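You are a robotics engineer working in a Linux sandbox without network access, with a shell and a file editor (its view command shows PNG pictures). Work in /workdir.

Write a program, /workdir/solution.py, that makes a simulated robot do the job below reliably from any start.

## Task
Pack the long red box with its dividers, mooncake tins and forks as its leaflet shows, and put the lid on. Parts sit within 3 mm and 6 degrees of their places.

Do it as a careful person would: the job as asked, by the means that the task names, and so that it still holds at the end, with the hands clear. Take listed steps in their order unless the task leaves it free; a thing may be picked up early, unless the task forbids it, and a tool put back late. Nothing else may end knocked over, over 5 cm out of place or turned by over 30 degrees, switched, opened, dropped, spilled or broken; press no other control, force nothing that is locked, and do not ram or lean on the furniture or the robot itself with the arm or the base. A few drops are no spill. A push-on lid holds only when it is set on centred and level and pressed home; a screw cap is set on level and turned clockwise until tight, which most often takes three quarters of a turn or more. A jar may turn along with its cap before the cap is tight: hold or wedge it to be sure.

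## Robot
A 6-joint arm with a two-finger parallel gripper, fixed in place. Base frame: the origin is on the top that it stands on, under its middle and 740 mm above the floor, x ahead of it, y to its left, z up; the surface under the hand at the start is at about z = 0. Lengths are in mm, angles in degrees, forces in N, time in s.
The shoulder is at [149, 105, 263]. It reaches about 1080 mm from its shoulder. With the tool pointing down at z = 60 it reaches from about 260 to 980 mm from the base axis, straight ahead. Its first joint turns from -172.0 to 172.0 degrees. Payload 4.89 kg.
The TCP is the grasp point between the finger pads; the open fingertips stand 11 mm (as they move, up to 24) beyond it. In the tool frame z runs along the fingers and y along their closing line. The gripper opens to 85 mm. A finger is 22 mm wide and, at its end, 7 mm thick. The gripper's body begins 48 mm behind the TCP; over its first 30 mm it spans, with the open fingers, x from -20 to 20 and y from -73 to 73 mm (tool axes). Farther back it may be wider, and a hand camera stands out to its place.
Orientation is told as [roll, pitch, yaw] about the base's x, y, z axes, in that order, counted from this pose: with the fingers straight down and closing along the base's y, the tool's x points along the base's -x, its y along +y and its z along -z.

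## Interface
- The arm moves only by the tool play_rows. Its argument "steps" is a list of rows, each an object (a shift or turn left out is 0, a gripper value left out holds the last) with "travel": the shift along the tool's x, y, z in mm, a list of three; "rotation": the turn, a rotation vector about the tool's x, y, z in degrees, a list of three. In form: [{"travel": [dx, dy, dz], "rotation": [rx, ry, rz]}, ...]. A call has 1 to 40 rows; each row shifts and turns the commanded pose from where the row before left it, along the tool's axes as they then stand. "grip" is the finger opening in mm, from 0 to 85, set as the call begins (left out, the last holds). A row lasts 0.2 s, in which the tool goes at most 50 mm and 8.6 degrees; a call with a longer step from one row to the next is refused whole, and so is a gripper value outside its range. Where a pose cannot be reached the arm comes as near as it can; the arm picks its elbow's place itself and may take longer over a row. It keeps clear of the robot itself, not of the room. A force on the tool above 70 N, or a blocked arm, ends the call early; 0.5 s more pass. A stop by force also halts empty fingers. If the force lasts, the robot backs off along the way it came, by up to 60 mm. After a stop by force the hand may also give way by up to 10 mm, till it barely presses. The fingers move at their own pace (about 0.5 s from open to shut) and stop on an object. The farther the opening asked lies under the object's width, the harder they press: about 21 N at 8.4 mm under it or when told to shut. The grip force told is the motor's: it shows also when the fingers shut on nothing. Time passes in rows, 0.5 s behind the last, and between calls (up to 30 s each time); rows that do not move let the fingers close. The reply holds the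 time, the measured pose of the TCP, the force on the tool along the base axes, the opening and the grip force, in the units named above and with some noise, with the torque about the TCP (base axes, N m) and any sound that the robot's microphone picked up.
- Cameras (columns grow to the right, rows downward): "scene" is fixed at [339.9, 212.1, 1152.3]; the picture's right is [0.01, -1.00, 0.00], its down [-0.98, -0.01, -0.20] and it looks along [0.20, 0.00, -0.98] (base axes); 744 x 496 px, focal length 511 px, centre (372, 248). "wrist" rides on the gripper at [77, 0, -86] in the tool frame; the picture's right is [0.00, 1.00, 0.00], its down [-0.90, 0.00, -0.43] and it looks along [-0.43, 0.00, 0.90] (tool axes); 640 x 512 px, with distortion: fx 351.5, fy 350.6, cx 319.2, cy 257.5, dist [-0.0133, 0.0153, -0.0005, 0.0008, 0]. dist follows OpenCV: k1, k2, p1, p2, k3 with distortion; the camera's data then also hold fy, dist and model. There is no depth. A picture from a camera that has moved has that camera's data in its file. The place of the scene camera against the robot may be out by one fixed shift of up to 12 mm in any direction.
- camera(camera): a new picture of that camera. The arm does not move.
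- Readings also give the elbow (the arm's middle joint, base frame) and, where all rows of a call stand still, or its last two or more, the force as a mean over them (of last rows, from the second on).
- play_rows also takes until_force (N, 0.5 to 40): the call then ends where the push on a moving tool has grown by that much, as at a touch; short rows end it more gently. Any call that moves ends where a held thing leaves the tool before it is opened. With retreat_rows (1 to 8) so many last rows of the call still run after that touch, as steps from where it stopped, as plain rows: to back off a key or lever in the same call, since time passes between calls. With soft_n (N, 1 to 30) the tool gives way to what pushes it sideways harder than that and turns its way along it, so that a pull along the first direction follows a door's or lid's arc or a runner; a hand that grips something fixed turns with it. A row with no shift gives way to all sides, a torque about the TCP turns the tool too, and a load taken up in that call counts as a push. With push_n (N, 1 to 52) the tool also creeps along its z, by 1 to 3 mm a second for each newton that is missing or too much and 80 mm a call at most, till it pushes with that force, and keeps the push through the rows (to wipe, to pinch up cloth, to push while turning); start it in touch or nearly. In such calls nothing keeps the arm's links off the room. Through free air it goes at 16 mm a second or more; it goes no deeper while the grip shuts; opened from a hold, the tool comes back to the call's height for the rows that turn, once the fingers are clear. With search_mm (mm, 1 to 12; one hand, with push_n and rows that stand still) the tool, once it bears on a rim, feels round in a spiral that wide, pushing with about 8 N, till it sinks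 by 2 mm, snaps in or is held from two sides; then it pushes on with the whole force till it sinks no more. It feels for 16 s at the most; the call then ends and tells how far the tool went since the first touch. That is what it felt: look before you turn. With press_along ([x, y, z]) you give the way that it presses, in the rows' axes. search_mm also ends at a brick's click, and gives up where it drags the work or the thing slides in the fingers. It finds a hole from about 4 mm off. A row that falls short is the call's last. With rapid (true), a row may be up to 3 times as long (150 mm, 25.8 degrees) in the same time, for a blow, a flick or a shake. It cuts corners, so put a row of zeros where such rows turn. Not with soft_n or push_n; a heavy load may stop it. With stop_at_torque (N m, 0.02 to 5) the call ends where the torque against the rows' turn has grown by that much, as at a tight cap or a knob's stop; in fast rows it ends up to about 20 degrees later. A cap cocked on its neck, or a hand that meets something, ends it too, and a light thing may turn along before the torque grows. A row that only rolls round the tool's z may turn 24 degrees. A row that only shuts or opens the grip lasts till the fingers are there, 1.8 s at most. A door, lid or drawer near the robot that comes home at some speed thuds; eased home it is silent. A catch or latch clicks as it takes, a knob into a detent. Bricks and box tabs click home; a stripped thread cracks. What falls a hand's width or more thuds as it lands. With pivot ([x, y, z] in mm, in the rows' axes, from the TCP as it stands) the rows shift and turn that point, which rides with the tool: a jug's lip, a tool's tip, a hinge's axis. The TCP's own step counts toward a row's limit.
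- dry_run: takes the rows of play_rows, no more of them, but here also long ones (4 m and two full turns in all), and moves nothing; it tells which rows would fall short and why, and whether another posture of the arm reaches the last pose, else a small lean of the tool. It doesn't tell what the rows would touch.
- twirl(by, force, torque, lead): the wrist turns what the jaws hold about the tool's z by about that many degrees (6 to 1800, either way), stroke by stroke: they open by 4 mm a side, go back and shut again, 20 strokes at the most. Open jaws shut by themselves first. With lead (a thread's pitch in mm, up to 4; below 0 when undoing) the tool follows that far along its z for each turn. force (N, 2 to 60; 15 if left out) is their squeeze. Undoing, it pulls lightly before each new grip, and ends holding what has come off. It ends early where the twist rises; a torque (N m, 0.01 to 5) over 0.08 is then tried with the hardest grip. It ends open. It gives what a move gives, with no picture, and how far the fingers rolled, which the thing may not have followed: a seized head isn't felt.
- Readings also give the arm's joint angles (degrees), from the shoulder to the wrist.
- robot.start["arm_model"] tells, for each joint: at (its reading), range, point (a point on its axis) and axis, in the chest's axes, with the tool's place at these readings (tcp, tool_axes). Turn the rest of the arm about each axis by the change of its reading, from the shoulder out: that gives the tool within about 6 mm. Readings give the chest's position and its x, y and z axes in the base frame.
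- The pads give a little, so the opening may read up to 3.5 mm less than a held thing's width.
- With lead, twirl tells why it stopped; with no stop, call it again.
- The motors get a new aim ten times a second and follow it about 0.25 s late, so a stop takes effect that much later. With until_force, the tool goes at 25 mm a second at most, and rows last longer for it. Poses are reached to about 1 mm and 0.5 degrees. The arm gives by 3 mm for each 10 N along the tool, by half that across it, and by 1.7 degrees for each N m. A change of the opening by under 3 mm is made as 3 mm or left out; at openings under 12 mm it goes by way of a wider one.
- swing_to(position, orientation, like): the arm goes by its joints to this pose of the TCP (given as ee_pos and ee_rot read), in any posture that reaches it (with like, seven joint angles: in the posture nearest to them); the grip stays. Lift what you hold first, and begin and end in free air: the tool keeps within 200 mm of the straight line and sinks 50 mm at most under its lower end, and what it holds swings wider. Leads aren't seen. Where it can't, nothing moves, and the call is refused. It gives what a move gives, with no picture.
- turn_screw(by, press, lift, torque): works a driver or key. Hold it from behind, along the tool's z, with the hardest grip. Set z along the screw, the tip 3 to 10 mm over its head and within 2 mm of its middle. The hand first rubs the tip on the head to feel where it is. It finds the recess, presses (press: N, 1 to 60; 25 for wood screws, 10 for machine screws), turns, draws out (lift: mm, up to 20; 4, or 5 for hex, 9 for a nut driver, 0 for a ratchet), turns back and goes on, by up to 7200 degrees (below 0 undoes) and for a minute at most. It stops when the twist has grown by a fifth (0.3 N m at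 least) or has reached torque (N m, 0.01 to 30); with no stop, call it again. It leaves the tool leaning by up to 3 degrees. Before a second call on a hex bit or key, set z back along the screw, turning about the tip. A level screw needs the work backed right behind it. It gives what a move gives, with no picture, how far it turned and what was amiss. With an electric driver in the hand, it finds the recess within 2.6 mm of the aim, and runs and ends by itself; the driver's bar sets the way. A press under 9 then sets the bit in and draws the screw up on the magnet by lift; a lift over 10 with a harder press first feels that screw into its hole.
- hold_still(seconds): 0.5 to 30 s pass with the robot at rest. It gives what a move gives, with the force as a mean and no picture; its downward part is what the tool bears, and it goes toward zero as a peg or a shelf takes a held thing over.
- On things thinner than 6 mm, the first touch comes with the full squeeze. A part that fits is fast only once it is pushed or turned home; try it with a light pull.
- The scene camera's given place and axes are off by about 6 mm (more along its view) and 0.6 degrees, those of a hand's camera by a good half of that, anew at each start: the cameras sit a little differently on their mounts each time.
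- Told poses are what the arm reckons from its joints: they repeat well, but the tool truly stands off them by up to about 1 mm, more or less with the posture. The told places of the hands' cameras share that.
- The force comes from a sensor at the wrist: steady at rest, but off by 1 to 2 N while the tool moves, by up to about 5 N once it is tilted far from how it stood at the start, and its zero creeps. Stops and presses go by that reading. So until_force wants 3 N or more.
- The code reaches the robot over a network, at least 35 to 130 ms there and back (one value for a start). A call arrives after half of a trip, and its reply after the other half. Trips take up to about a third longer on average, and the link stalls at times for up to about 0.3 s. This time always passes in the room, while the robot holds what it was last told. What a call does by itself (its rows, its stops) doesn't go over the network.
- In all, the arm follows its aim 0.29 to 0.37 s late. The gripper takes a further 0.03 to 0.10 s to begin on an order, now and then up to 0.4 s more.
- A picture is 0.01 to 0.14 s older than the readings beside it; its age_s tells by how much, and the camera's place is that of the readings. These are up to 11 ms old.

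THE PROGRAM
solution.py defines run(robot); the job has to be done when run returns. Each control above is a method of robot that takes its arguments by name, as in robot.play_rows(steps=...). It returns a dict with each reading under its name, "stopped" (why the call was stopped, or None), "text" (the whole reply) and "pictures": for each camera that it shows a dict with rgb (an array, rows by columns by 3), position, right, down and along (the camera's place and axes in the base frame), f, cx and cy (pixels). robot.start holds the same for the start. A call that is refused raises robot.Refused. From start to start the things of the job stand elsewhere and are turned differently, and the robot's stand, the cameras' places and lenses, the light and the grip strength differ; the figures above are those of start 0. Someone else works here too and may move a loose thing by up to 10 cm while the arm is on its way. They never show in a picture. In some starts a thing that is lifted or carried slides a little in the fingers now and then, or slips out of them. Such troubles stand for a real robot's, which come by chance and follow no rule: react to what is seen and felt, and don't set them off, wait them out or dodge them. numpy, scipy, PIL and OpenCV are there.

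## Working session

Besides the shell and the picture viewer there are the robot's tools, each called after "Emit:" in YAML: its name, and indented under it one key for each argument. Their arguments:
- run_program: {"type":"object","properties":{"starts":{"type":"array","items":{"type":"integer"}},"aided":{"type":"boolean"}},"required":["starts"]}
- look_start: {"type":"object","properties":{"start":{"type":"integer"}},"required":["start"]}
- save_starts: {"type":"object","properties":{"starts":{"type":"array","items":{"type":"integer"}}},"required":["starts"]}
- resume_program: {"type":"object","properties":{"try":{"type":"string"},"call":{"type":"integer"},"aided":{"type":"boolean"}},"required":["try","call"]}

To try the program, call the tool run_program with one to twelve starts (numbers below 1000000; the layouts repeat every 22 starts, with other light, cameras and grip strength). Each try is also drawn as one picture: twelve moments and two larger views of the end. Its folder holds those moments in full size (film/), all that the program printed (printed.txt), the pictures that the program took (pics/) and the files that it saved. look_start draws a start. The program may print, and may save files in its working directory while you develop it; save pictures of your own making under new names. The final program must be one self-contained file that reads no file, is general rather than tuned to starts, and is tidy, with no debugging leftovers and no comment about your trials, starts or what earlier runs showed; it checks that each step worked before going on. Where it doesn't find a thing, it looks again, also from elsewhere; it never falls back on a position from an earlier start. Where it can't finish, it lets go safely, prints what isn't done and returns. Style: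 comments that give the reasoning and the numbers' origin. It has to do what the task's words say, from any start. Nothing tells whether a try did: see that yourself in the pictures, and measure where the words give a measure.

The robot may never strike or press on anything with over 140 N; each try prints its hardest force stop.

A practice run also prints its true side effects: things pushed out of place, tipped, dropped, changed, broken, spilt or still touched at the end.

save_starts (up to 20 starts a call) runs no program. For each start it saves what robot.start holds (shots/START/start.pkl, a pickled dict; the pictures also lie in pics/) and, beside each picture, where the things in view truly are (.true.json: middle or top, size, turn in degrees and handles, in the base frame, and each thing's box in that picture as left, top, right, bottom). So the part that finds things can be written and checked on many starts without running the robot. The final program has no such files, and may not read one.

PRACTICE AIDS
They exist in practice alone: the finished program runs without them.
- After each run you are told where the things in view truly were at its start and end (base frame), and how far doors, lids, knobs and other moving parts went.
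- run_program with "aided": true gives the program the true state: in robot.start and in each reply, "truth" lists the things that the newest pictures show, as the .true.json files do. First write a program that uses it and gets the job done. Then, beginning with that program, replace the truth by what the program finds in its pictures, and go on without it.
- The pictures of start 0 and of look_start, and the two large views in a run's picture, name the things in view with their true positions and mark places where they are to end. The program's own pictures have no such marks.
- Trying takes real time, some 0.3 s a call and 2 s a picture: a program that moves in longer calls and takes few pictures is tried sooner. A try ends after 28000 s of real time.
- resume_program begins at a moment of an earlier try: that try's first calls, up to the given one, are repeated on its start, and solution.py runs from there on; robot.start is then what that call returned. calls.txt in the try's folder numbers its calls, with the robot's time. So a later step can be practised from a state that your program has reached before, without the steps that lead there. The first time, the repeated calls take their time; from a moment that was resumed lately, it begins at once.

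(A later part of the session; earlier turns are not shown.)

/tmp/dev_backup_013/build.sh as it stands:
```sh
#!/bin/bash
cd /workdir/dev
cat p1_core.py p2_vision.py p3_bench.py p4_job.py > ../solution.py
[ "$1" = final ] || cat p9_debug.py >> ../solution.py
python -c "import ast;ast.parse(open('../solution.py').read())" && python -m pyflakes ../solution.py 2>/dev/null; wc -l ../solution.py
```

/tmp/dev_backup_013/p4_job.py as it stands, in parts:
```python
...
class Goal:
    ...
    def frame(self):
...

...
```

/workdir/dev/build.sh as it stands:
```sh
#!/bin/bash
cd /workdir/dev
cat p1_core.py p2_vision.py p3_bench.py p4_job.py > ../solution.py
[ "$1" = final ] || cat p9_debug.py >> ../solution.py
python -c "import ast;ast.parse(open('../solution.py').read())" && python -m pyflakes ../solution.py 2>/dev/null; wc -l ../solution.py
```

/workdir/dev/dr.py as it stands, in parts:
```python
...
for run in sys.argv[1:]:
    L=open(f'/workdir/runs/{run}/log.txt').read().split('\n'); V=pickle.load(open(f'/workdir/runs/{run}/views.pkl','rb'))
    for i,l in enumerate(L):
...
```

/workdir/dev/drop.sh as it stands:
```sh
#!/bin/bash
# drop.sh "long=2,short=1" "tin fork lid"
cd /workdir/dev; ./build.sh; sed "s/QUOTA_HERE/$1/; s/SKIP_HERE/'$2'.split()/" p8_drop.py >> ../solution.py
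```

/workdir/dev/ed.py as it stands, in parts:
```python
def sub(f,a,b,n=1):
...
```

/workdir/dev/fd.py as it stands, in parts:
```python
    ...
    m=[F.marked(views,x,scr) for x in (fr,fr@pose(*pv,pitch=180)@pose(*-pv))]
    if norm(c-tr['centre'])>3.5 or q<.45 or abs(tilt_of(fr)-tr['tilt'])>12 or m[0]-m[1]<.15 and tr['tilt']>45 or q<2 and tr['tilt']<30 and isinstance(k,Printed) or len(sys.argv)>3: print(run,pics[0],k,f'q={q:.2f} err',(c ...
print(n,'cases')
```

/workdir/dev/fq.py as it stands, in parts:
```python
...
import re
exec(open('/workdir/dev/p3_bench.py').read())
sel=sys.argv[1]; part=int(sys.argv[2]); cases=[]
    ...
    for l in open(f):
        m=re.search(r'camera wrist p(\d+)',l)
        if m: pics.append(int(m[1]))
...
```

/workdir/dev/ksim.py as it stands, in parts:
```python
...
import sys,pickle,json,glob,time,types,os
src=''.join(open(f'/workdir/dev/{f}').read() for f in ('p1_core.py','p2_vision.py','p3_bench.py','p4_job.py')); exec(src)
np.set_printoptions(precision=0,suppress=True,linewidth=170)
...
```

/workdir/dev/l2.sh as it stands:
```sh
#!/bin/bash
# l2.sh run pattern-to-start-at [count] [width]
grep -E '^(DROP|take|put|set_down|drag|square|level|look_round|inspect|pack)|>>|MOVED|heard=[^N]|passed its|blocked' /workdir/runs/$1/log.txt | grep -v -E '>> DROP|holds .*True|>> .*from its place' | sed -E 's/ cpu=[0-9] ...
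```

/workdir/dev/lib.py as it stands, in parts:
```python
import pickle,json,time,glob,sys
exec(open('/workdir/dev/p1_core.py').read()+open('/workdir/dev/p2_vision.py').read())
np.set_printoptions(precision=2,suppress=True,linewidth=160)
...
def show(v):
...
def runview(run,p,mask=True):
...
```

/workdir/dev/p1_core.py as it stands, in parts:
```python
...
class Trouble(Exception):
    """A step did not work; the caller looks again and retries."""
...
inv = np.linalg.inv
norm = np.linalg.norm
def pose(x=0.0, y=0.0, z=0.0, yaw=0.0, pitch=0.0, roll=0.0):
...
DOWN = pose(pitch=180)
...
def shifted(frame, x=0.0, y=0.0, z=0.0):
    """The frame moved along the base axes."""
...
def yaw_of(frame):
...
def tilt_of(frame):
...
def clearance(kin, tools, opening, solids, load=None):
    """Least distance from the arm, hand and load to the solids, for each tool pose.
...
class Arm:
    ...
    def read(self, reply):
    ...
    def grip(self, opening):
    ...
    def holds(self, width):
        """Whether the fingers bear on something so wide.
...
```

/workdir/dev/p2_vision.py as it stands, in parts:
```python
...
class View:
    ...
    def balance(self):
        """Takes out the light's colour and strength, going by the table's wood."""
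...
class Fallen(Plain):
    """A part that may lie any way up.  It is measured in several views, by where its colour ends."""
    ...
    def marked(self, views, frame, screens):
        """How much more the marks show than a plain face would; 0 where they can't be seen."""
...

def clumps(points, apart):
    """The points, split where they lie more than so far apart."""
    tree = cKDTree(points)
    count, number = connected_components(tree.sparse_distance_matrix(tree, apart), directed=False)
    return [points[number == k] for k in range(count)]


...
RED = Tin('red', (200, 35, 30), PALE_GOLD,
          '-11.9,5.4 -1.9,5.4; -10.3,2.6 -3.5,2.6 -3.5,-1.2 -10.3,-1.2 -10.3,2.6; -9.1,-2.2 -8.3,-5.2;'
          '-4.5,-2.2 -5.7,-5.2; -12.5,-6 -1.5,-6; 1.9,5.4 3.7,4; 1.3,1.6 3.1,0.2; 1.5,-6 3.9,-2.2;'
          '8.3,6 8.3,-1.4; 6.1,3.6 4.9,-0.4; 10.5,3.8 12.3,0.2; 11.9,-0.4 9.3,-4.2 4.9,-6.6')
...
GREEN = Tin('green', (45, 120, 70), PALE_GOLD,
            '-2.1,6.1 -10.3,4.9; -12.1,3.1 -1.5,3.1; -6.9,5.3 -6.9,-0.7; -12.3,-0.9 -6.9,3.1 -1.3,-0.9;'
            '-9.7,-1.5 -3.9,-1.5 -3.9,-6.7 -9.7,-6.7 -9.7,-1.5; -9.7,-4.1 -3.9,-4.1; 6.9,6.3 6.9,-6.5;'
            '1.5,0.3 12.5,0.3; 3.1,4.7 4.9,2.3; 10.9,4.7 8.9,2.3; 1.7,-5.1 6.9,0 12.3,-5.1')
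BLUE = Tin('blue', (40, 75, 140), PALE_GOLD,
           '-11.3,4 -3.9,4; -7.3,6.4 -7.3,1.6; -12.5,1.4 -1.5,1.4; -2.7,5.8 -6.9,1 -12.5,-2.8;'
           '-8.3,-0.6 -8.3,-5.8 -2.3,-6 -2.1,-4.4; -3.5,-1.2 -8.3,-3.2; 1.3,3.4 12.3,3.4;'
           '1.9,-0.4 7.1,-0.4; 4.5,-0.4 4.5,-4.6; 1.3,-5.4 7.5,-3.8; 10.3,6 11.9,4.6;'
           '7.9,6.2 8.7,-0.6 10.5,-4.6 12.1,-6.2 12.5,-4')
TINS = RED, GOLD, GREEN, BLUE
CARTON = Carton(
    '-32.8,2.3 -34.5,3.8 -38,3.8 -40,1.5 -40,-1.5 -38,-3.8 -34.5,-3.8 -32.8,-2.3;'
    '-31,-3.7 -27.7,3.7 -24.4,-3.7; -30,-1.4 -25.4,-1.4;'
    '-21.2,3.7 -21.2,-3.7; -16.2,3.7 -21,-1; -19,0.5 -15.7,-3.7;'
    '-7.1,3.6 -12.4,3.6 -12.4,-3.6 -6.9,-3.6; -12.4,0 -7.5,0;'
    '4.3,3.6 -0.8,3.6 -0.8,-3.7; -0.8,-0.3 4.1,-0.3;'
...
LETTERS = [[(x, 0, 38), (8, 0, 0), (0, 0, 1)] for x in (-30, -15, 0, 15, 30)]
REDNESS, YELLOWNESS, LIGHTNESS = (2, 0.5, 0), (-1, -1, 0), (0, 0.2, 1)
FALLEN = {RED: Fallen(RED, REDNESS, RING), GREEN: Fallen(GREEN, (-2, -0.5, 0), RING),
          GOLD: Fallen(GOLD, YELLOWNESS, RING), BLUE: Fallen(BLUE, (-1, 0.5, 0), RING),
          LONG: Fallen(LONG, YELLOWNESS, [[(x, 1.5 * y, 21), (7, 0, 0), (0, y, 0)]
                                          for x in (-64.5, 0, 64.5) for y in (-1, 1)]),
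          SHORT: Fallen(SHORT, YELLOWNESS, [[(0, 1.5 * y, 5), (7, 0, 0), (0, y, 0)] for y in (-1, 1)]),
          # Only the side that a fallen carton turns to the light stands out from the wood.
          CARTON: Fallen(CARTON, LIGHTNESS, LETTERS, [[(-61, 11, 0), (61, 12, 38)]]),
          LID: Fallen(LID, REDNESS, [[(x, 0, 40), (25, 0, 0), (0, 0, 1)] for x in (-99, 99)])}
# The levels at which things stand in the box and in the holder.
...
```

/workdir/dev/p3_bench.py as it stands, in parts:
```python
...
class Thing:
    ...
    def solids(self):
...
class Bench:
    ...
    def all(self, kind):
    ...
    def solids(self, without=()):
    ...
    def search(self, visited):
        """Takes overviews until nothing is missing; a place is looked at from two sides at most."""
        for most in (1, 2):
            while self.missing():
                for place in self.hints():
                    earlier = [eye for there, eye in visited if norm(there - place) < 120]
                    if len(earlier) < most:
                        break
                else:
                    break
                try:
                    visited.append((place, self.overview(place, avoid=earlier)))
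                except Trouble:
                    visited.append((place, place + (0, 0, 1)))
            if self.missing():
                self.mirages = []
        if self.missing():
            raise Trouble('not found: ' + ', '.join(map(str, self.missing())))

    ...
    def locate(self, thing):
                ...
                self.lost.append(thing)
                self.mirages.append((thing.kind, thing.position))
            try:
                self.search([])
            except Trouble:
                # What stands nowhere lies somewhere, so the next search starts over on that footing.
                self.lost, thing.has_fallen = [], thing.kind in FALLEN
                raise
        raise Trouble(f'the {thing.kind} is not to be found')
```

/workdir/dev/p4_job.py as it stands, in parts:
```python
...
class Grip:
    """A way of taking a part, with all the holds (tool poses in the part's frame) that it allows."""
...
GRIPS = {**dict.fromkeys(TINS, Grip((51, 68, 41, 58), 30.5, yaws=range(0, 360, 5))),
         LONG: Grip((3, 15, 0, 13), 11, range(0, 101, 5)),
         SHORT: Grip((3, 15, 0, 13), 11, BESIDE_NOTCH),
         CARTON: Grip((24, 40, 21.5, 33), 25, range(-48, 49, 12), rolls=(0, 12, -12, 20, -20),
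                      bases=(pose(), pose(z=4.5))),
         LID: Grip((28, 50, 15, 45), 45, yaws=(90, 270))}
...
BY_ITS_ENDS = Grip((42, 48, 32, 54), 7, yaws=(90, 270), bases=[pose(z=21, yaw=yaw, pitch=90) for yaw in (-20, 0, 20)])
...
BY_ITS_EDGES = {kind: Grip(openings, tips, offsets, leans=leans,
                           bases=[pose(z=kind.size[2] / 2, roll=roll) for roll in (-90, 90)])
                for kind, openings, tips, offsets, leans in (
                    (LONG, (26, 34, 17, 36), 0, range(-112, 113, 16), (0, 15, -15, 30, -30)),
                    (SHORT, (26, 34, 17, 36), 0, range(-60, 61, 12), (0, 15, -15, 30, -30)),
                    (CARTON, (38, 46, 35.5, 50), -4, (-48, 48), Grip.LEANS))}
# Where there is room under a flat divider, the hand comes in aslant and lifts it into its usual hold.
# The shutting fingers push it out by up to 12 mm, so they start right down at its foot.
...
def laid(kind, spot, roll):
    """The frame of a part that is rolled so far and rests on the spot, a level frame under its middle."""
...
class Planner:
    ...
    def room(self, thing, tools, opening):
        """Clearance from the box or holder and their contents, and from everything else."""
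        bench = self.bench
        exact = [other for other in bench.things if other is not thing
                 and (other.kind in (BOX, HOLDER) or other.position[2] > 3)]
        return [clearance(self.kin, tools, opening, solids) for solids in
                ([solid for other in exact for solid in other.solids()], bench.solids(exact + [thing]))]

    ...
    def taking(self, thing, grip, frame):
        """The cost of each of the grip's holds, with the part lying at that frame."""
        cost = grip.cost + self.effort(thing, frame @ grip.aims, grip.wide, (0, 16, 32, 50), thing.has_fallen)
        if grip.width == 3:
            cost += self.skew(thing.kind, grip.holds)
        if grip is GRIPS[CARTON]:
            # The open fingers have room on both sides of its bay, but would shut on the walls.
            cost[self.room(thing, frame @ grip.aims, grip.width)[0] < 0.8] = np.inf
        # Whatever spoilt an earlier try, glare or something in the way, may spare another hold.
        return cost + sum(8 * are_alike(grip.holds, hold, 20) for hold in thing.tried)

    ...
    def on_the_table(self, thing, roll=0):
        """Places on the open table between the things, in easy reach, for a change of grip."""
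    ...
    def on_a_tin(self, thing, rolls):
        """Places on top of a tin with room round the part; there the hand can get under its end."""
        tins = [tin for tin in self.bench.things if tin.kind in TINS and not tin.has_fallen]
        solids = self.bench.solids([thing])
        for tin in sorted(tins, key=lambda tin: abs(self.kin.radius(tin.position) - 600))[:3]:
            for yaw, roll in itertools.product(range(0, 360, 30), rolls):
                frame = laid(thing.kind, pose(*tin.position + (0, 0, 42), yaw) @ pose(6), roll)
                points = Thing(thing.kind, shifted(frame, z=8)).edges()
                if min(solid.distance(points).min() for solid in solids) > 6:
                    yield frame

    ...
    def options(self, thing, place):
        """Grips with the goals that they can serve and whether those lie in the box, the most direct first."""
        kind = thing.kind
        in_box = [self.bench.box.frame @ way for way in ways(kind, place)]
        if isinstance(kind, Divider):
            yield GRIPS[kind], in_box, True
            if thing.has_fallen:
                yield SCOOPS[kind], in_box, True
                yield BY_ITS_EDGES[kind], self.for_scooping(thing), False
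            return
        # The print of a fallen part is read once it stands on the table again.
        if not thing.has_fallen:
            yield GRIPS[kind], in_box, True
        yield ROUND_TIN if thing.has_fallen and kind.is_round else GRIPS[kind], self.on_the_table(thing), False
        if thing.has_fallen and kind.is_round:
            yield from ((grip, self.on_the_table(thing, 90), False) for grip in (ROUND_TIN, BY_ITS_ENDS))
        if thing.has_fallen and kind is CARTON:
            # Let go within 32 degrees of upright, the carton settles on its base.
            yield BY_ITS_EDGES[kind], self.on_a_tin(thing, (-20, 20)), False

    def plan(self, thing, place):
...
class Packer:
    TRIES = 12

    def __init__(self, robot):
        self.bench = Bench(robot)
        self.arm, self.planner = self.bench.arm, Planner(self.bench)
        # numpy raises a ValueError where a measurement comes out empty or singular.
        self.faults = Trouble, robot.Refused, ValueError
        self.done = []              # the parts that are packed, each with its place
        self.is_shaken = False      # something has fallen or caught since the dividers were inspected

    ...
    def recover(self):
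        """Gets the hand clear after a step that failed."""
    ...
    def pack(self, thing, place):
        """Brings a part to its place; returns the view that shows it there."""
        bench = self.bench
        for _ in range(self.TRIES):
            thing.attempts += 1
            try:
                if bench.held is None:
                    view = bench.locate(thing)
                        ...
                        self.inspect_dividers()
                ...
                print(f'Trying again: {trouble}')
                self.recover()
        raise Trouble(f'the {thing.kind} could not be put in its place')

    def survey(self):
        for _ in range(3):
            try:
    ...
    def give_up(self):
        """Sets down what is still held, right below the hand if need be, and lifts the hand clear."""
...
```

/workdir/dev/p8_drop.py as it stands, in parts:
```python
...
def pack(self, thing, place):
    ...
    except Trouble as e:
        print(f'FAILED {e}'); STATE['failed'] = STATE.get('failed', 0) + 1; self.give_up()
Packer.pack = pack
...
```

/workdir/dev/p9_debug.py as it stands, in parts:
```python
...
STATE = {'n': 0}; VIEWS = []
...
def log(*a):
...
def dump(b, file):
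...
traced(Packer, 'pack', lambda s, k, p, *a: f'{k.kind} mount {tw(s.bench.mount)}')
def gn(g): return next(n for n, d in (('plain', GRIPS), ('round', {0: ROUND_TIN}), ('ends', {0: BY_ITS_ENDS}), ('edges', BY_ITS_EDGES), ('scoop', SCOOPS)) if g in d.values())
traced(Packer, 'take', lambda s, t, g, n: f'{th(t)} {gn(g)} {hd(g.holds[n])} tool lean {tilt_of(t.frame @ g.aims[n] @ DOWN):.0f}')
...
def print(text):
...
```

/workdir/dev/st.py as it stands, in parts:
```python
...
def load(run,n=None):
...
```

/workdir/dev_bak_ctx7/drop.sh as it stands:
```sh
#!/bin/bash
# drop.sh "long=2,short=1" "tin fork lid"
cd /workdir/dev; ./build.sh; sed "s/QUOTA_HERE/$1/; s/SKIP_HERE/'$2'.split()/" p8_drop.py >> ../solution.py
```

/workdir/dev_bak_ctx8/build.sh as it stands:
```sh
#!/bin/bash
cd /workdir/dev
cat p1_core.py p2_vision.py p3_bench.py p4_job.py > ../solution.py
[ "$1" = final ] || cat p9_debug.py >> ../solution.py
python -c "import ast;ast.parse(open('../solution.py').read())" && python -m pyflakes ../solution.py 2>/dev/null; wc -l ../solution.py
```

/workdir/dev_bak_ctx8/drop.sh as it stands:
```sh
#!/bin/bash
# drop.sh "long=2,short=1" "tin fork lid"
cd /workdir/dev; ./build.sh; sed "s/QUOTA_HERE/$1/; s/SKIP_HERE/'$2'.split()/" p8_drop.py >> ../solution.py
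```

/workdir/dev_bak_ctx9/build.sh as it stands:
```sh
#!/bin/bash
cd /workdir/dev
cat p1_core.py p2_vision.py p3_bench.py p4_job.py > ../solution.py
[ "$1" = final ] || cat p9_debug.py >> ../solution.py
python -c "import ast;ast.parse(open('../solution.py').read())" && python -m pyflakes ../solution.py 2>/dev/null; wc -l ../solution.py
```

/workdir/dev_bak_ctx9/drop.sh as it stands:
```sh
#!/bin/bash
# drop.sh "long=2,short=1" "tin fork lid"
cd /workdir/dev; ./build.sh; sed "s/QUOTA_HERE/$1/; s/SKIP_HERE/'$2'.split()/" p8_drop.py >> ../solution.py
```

View /tmp/m.png

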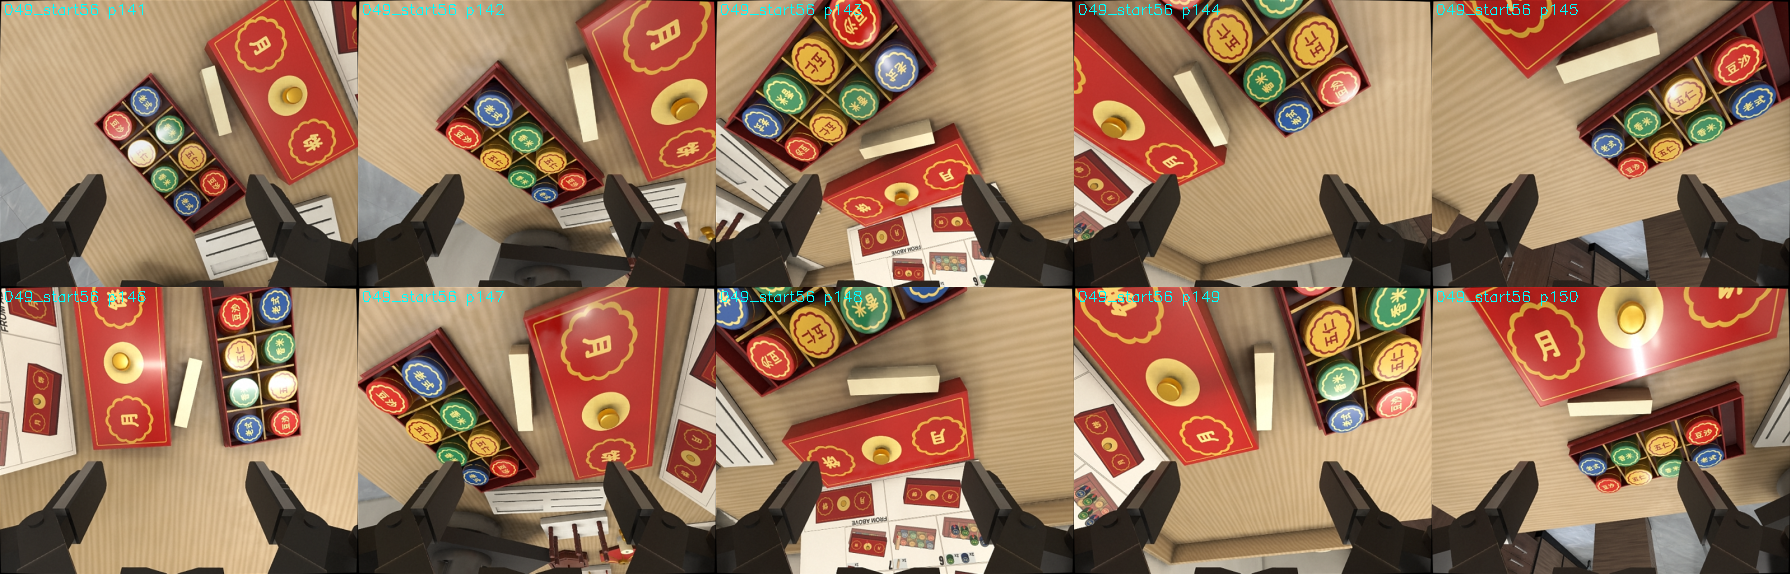

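```bash
cd /workdir/dev; grep -n -A3 '^class Trouble' p1_core.py; cat > /tmp/e.py <<'E'
from ed import *
import re
s=open('p1_core.py').read()
m=re.search(r'class Trouble\(Exception\):\n    """.*?"""\n',s,re.S)
open('p1_core.py','w').write(s[:m.end()]+'''

class NotFound(Trouble):
    """A thing has been searched for in vain."""
'''+s[m.end():])
sub('p3_bench.py',"raise Trouble('not found: '","raise NotFound('not found: '")
sub('p3_bench.py',"raise Trouble(f'the {thing.kind} is not to be found')","raise NotFound(f'the {thing.kind} is not to be found')")
sub('p4_job.py','''        bench = self.bench
        for _ in range(self.TRIES):
''','''        bench, searches = self.bench, 0
        for _ in range(self.TRIES):
''')
sub('p4_job.py','''                self.recover()
        raise Trouble(f'the {thing.kind} could not be put in its place')''','''                self.recover()
                searches += isinstance(trouble, NotFound)
                if searches == self.SEARCHES:
                    raise
        raise Trouble(f'the {thing.kind} could not be put in its place')''')
sub('p4_job.py','''    TRIES = 12
''','''    TRIES = 14              # for each part; righting one that has fallen takes up to five
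    SEARCHES = 3            # of the whole table, before a part is given up for lost
''')
# --- a carton on its head
sub('p2_vision.py','''def clumps(points, apart):''','''class FallenCarton(Fallen):
    """Only the face that the carton turns to the light stands out from the wood, a broad or a narrow one."""

    def __init__(self, kind, channel, marks):
        super().__init__(kind, channel, marks, [[(-61, 11, 0), (61, 12, 38)]])
        self.narrow = Fallen(kind, channel, marks, [[(-61, 11, 7), (61, 12, 31)]])

    def find(self, views, centre, last, others):
        # The narrow face is its top if that shows the print, and else its bottom.
        ends = [pose(0, -7, 19, roll=roll) @ pose(z=-19) for roll in (-90, 90)]
        face, quality = self.narrow.find(views, centre, last @ inv(ends[int(last[2, 2] < 0)]), others)
        screens = [solid for other in others for solid in other.solids()]
        return max(super().find(views, centre, last, others),
                   (max(face @ ends, key=lambda frame: self.marked(views, frame, screens)), quality),
                   key=lambda found: found[1])


def clumps(points, apart):''')
sub('p2_vision.py','''          # Only the side that a fallen carton turns to the light stands out from the wood.
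          CARTON: Fallen(CARTON, LIGHTNESS, LETTERS, [[(-61, 11, 0), (61, 12, 38)]]),
''','''          CARTON: FallenCarton(CARTON, LIGHTNESS, LETTERS),
''')
sub('p4_job.py','''# Where there is room under a flat divider''','''ON_ITS_HEAD = Grip((24, 40, 21.5, 33), 25, range(-24, 25, 12), bases=[pose(z=38, roll=180)])
# Where there is room under a flat divider''')
sub('p4_job.py','''            # Let go within 32 degrees of upright, the carton settles on its base.
            yield BY_ITS_EDGES[kind], self.on_a_tin(thing, (-20, 20)), False
''','''            # Let go within 32 degrees of upright, the carton settles on its base; beyond that it
            # tips onto its side, which is the first step for one that stands on its head.
            yield BY_ITS_EDGES[kind], self.on_a_tin(thing, (-20, 20)), False
            yield from ((ON_ITS_HEAD, self.on_the_table(thing, roll), False) for roll in (-135, 135))
''')
sub('p4_job.py','''        if grip is GRIPS[CARTON]:
''','''        if grip.width == 24:
''')
sub('p4_job.py','''        tins = [tin for tin in self.bench.things if tin.kind in TINS and not tin.has_fallen]
''','''        # On a gold tin, a gold divider would not show.
        tins = [tin for tin in self.bench.things if tin.kind in (RED, GREEN, BLUE) and not tin.has_fallen]
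''')
sub('p9_debug.py',"('ends', {0: BY_ITS_ENDS}),","('ends', {0: BY_ITS_ENDS}), ('head', {0: ON_ITS_HEAD}),")
sub('p8_drop.py','''        print(f'FAILED {e}'); STATE['failed'] = STATE.get('failed', 0) + 1; self.give_up()''','''        print(f'FAILED {e}'); raise''')
E
./e.sh; cat > /tmp/a.py <<'E'
exec(open('/workdir/dev/lib.py').read())
exec(open('/workdir/dev/p3_bench.py').read())
F=FALLEN[CARTON]
for run,last,c in (('049_start56',145,(514,138)),('049_start56',150,(546,59)),('047_start92',56,(475,-179)),('047_start92',61,(413,-219)),('047_start92',46,(628,-283)),('045_start92',None,(487,-180))):
    if last is None:
        import re
        pics=[]
        for l in open(f'/workdir/runs/{run}/log.txt'):
            m=re.search(r'camera wrist p(\d+)',l)
            if m: pics.append(int(m[1]))
            if l.startswith('look_round #122'): last=pics[-1]
    vs=[runview(run,p) for p in range(last-4,last+1)]; s=vs[0][1]; c=np.r_[c,19.]
    others=[Thing(k,f) for k,f in s['things'] if k is not CARTON and norm(f[:3,3]-c)<450]
    t0=time.time(); fr,q=F.find([v.balance() for v,_ in vs],c,pose(*c[:2],0),others)
    print(run,last,Thing(CARTON,fr).middle,round(yaw_of(fr)),'tilt',round(tilt_of(fr)),round(q,2),f'{time.time()-t0:.0f}s')
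E
python - < /tmp/a.py
```

```text
25:class Trouble(Exception):
26-    """A step did not work; the caller looks again and retries."""
27-
28-
2529 ../solution.py
049_start56 145 [536.61  74.7   19.22] 32 tilt 179 0.96 10s
049_start56 150 [537.32  74.37  19.58] -148 tilt 179 0.97 14s
047_start92 56 [ 475.19 -195.88   67.3 ] 173 tilt 179 0.82 14s
047_start92 61 [ 474.67 -201.27   67.25] 173 tilt 180 0.93 13s
047_start92 46 [ 628.03 -282.88   11.84] -136 tilt 90 0.96 12s
045_start92 46 [ 484.43 -196.55   67.12] 172 tilt 1 0.87 12s
```

```bash
cd /workdir/dev; ./res.sh ../runs/049_start56/state692.pkl "C.frame = pose(514, 138, 0, 40); C.has_fallen = True; P.is_shaken = True; P.pack(C, CONTENTS[-1][1]); print('placed')"
```

```text
2529 ../solution.py
```

Emit:
resume_program:
  try: "049_start56"
  call: 682

```text
start 56: the program ran to its end; ended at 3163 s after 382 calls; force stops 0; side effects: none; picture: runs/050_start56/film.png
truly, at the start (base frame, mm): long red box middle [413.0, 120.0, 17.0], turned -125.0 degrees; long gold divider middle [319.0, -102.0, 18.0], turned -56.0 degrees; short gold divider middle [248.0, -60.0, 18.0], turned -56.0 degrees; short gold divider middle [332.0, -184.0, 18.0], turned -56.0 degrees; short gold divider middle [304.0, -203.0, 18.0], turned -56.0 degrees; fork carton middle [215.0, -82.0, 28.0], turned -146.0 degrees; red mooncake tin middle [914.0, 217.0, 21.0], turned 103.0 degrees; red mooncake tin middle [744.0, 390.0, 21.0], turned 5.0 degrees; gold mooncake tin middle [661.0, 229.0, 21.0], turned 99.0 degrees; gold mooncake tin middle [1010.0, 100.0, 21.0], turned 36.0 degrees; green mooncake tin middle [603.0, 318.0, 21.0], turned -9.0 degrees; green mooncake tin middle [919.0, 40.0, 21.0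], turned 16.0 degrees; blue mooncake tin middle [843.0, 144.0, 21.0], turned 104.0 degrees; blue mooncake tin middle [727.0, 150.0, 21.0], turned 153.0 degrees; long red lid middle [578.0, -41.0, 32.0], turned -132.0 degrees; gift set leaflet middle [704.0, -218.0, 133.0], turned -134.0 degrees
truly, at the end (base frame, mm): 
Not done: the fork carton could not be put in its place. Still to pack: fork carton, lid.
```

```bash
cd /workdir/dev; ./l2.sh 050_start56 'pack' 34 140; grep -E '>> (fork|short)' ../runs/050_start56/log.txt | head
```

```text
pack #2 C 
lr #13 [514 138 19] -> True C [536 74 19] tilt 179 yaw 32 q=0.97
lr #23 [536 74 19] -> True C [536 74 19] tilt 179 yaw 32 q=0.94
drag #23 C at [536 74 38] yaw 32 tilt 179
lr #40 [552 101 19] -> True C [552 100 19] tilt 179 yaw 32 q=0.98
lr #50 [552 100 19] -> True C [552 100 19] tilt 180 yaw 32 q=0.92
drag #50 C at [552 101 38] yaw 31 tilt 180
lr #67 [525 84 19] -> True C [526 85 19] tilt 180 yaw 32 q=0.98
lr #77 [526 85 19] -> True C [526 85 19] tilt 179 yaw 32 q=0.97
drag #77 C at [526 85 38] yaw 31 tilt 179
lr #94 [526 53 19] -> True C [527 54 19] tilt 179 yaw 32 q=0.99
lr #104 [527 54 19] -> True C [527 54 19] tilt 179 yaw 32 q=1.00
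drag #104 C at [526 55 38] yaw 32 tilt 179
lr #121 [519 68 19] -> True C [520 68 19] tilt 180 yaw 32 q=0.97
lr #131 [520 68 19] -> True C [520 68 19] tilt 180 yaw 32 q=0.95
drag #131 C at [520 68 38] yaw 32 tilt 180
lr #148 [536 68 19] -> True C [535 68 19] tilt 179 yaw 32 q=0.93
lr #158 [535 68 19] -> True C [536 68 19] tilt 179 yaw 32 q=0.94
drag #158 C at [535 68 38] yaw 32 tilt 179
lr #175 [552 95 19] -> True C [552 95 19] tilt 179 yaw 32 q=0.98
lr #185 [552 95 19] -> True C [552 95 19] tilt 179 yaw 32 q=0.93
drag #185 C at [551 95 38] yaw 31 tilt 179
lr #202 [524 79 19] -> True C [524 80 19] tilt 180 yaw 32 q=0.97
lr #212 [524 80 19] -> True C [524 80 19] tilt 180 yaw 32 q=0.94
drag #212 C at [524 80 38] yaw 31 tilt 180
lr #229 [540 80 19] -> True C [541 80 19] tilt 179 yaw 32 q=0.95
lr #239 [541 80 19] -> True C [541 80 19] tilt 179 yaw 32 q=0.98
drag #239 C at [540 80 38] yaw 31 tilt 179
lr #256 [533 94 19] -> True C [533 94 19] tilt 180 yaw 31 q=0.99
lr #266 [533 94 19] -> True C [533 94 19] tilt 180 yaw 32 q=0.99
drag #266 C at [533 94 38] yaw 31 tilt 180
lr #283 [533 62 19] -> True C [534 63 19] tilt 179 yaw 32 q=0.99
lr #293 [534 63 19] -> True C [534 63 19] tilt 179 yaw 32 q=0.98
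drag #293 C at [534 63 38] yaw 31 tilt 179
```

```bash
cd /workdir/dev; cat > /tmp/a.py <<'E'
exec(open('/workdir/dev/st.py').read())
P=load('050_start56',23); b=P.bench; C=b.all(CARTON)[0]; pl=P.planner
print(C.frame.round(2), C.has_fallen)
c=pl.taking(C,ON_ITS_HEAD,C.frame); print(np.isfinite(c).sum(), c.min())
h=ON_ITS_HEAD.holds[0+len(ON_ITS_HEAD.holds)//5*2]
print(h.round(1))
for roll in (150,145,140,135,130):
    g=laid(CARTON,pose(700,250,0,0),roll)
    print(roll,[clearance(b.arm.kin,shifted(g@h,z=2)[None],o,[]).round(1) for o in (24,28,33)], tilt_of(g@h@DOWN))
E
python - < /tmp/a.py; sed -n '/^def fingertip/,/^# The table/p' p1_core.py | head -50
```

```text
[[  1.   1.   0. 537.]
 [  1.  -1.  -0.  74.]
 [  0.   0.  -1.  39.]
 [  0.   0.   0.   1.]] True
84 24.266502775782925
[[ -1.   0.   0.  -0.]
 [  0.  -1.   0.  -0.]
 [  0.   0.   1. -11.]
 [  0.   0.   0.   1.]]
150 [array([20.]), array([20.]), array([19.])] 30.000000000000004
145 [array([19.]), array([18.]), array([17.])] 35.0
140 [array([17.]), array([16.]), array([15.])] 40.00000000000003
135 [array([15.]), array([14.]), array([12.])] 45.000000000000014
130 [array([13.]), array([12.]), array([10.])] 50.000000000000014
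def fingertip(opening):
    """How far the fingertips stand beyond the TCP.

    Each finger swings on a 57.5 mm link, which gives the 11 mm told for the
    open hand and the 24 mm at which shut fingers touch the table.
    """
    return np.sqrt(57.5 ** 2 - (opening / 2 - 5.5) ** 2) - 33


def hand_spheres(opening):
    """The hand as spheres (x, y, z, radius) in the tool frame.

    The fingers are traced closely, as they work next to other things.  The
    rest is measured in scene pictures and has about 5 mm to spare.
    """
    half, tip = opening / 2, fingertip(opening)
    knee = np.array([56 + opening * 0.07, -64 - opening * 0.28])
    knuckle = np.array([half + 25, tip - 51])
    outline = [(half + 1, tip - 1, 1), (half + 6, tip - 1, 1), (half + 6, tip - 9, 4),
               (half + 8, tip - 19, 6), (half + 10, tip - 30, 6), (half + 15, tip - 41, 8),
               (*knuckle, 9), (*(knuckle + knee) / 2, 9), (*knee, 10)]
    fingers = [(x * (11 - min(radius, 4)), side * y, z, radius)
               for y, z, radius in outline for side in (-1, 1) for x in (-1, 0, 1)]
    body = [(0, 0, z, 44) for z in (-100, -135, -170, -205)]
    return np.array(fingers + body + [(0, 0, -242, 58), (83, 0, -97, 27), (55, 0, -108, 16),
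                                      (-44, 0, -100, 32)], float)


class Solid:
    """An obstacle: a block, or a cylinder about its z, that stands on its frame."""

    def __init__(self, frame, size, is_round=False):
        self.into = inv(frame)
        self.half = np.array(size, float) / 2
        self.is_round = is_round

    def distance(self, points):
        local = np.abs(apply(self.into, points) - [0, 0, self.half[2]])
        if self.is_round:
            out = np.stack([norm(local[..., :2], axis=-1), local[..., 2]], -1) - self.half[1:]
        else:
            out = local - self.half
        return norm(np.maximum(out, 0), axis=-1) + np.minimum(out.max(-1), 0)

    def hides(self, eye, points, or_backs=False):
        """Which points lie behind the solid's block (or else before it), to within a millimetre."""
        middle = np.array([0, 0, self.half[2]])
        return is_blocked(apply(self.into, eye) - middle, apply(self.into, points) - middle,
                          -self.half - 1, self.half + 1)[not or_backs]
```

```bash
cd /workdir/dev; python - <<'E'
import pickle,glob
fs=sorted(glob.glob('/workdir/runs/049_start56/state*.pkl'),key=lambda f:int(f.split('state')[1][:-4]))
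a=pickle.load(open(fs[0],'rb')); s=pickle.load(open('/workdir/runs/049_start56/state692.pkl','rb')); s['origins']=[f for _,f in a['things']]
pickle.dump(s,open('/tmp/s56.pkl','wb'))
E
./res.sh /tmp/s56.pkl "[setattr(t, 'origin', f) for t, f in zip(b.things, _S['origins'])]; C.frame = pose(514, 138, 0, 40); C.has_fallen = True; P.is_shaken = True; P.pack(C, CONTENTS[-1][1]); print('placed')"
```

```text
2529 ../solution.py
```

Emit:
resume_program:
  try: "049_start56"
  call: 682

```text
start 56: the program ran to its end; ended at 2136 s after 191 calls; force stops 0; side effects: none; picture: runs/051_start56/film.png
truly, at the start (base frame, mm): long red box middle [413.0, 120.0, 17.0], turned -125.0 degrees; long gold divider middle [319.0, -102.0, 18.0], turned -56.0 degrees; short gold divider middle [248.0, -60.0, 18.0], turned -56.0 degrees; short gold divider middle [332.0, -184.0, 18.0], turned -56.0 degrees; short gold divider middle [304.0, -203.0, 18.0], turned -56.0 degrees; fork carton middle [215.0, -82.0, 28.0], turned -146.0 degrees; red mooncake tin middle [914.0, 217.0, 21.0], turned 103.0 degrees; red mooncake tin middle [744.0, 390.0, 21.0], turned 5.0 degrees; gold mooncake tin middle [661.0, 229.0, 21.0], turned 99.0 degrees; gold mooncake tin middle [1010.0, 100.0, 21.0], turned 36.0 degrees; green mooncake tin middle [603.0, 318.0, 21.0], turned -9.0 degrees; green mooncake tin middle [919.0, 40.0, 21.0], turned 16.0 degrees; blue mooncake tin middle [843.0, 144.0, 21.0], turned 104.0 degrees; blue mooncake tin middle [727.0, 150.0, 21.0], turned 153.0 degrees; long red lid middle [578.0, -41.0, 32.0], turned -132.0 degrees; gift set leaflet middle [704.0, -218.0, 133.0], turned -134.0 degrees
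truly, at the end (base frame, mm): long red box middle [411.0, 122.0, 17.0], turned -125.0 degrees; long gold divider middle [420.0, 134.0, 19.0], turned -125.0 degrees; short gold divider middle [421.0, 134.0, 19.0], turned -35.0 degrees; short gold divider middle [458.0, 188.0, 19.0], turned 144.0 degrees; short gold divider middle [383.0, 81.0, 19.0], turned -35.0 degrees; fork carton middle [338.0, 17.0, 25.0], turned -125.0 degrees; red mooncake tin middle [450.0, 233.0, 27.0], turned -125.0 degrees; red mooncake tin middle [391.0, 37.0, 27.0], turned -125.0 degrees; gold mooncake tin middle [412.0, 180.0, 27.0], turned -125.0 degrees; gold mooncake tin middle [429.0, 90.0, 27.0], turned -125.0 degrees; green mooncake tin middle [375.0, 128.0, 27.0], turned -125.0 degrees; green mooncake tin middle [467.0, 142.0, 27.0], turned -125.0 degrees; blue mooncake tin middle [504.0, 196.0, 27.0], turned -125.0 degrees; blue mooncake tin middle [339.0, 74.0, 27.0], turned -125.0 degrees; long red lid middle [580.0, -43.0, 32.0], turned -132.0 degrees; divider holder middle [284.0, -126.0, 7.0], turned -146.0 degrees
Trying again: the fingers met something on their way to the fork carton
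Trying again: a move ended early: stopped in row 7: the held thing left the tool; the commanded pose is now th
placed
The box is packed and its lid is on.
```

```bash
cd /workdir/dev; ./l2.sh 051_start56 'pack' 30 135; ./drop.sh "fork=2,tin=0.2,long=0.3,short=0.4,lid=0.3" ""
```

```text
pack #2 C 
lr #13 [514 138 19] -> True C [536 74 19] tilt 180 yaw 32 q=0.96
lr #23 [536 74 19] -> True C [536 74 19] tilt 179 yaw 32 q=0.96
take #23 C at [536 74 38] yaw 32 tilt 179 head hold [-24 -0 -11] yaw -0 lean 180 tool lean 1
 >> the fingers met something on their way to the C
lr #44 [536 74 19] -> True C [536 74 19] tilt 179 yaw 32 q=0.94
lr #54 [536 74 19] -> True C [536 74 19] tilt 179 yaw 32 q=0.96
take #54 C at [536 74 38] yaw 32 tilt 179 head hold [-24 -0 -11] yaw -180 lean 180 tool lean 1
 >> a move ended early: stopped in row 7: the held thing left the tool; the commanded pose is now the measured one
lr #76 [473 43 19 ] -> True C [535 72 19] tilt 179 yaw 32 q=0.99
lr #86 [535 72 19] -> True C [535 72 19] tilt 179 yaw 31 q=0.97
take #86 C at [535 73 38] yaw 31 tilt 179 head hold [-24 -0 -11] yaw -0 lean 180 tool lean 1
set_down #95 C open 23 to [715 232 35] tilt 135
lr #112 [701 232 21] -> True C [712 231 12] tilt 90 yaw 87 q=0.98
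lr #122 [712 231 12] -> True C [712 231 12] tilt 90 yaw 87 q=0.99
take #122 C at [731 230 12] yaw 87 tilt 90 edges hold [-48 -18 19 ] yaw -0 lean 90 tool lean 0
set_down #131 C open 37 to [469 151 52] tilt 20
lr #148 [463 148 70 ] -> True C [477 156 67] tilt 0 yaw 129 q=1.00
take #148 C at [478 156 48] yaw 129 tilt 0 plain hold [0 -0 49] yaw 180 lean 0 tool lean 0
set_down #157 C open 23 to [621 312 0 ] tilt 0
inspect_dividers #166 
take #168 C at [622 313 0 ] yaw 44 plain hold [2 0 50] yaw 0 lean 6 tool lean 6
put #178 open 23 grip 7.8
 >> placed
 >> The box is packed and its lid is on.
2529 ../solution.py
```

```bash
cd /workdir/dev; ./build.sh final; cp ../solution.py ../solution_final_v2.py; python -c "import ast;ast.parse(open('/workdir/solution.py').read())"; grep -c -E 'STATE|pickle|log\(' ../solution.py; awk 'length>120' ../solution.py | wc -l
```

```text
2435 ../solution.py
3
0
```

```bash
cd /workdir; grep -n -E 'STATE|pickle|log\(' solution.py | cut -c1-120
```

```text
501:                     0.12 * np.log(total)], -1)
1027:            contrasts += list(np.ptp(np.log(rgb[shown] + 15), axis=1).max(1))
1223:        light = np.log(view.image[..., :3].sum(2) + 40)
```

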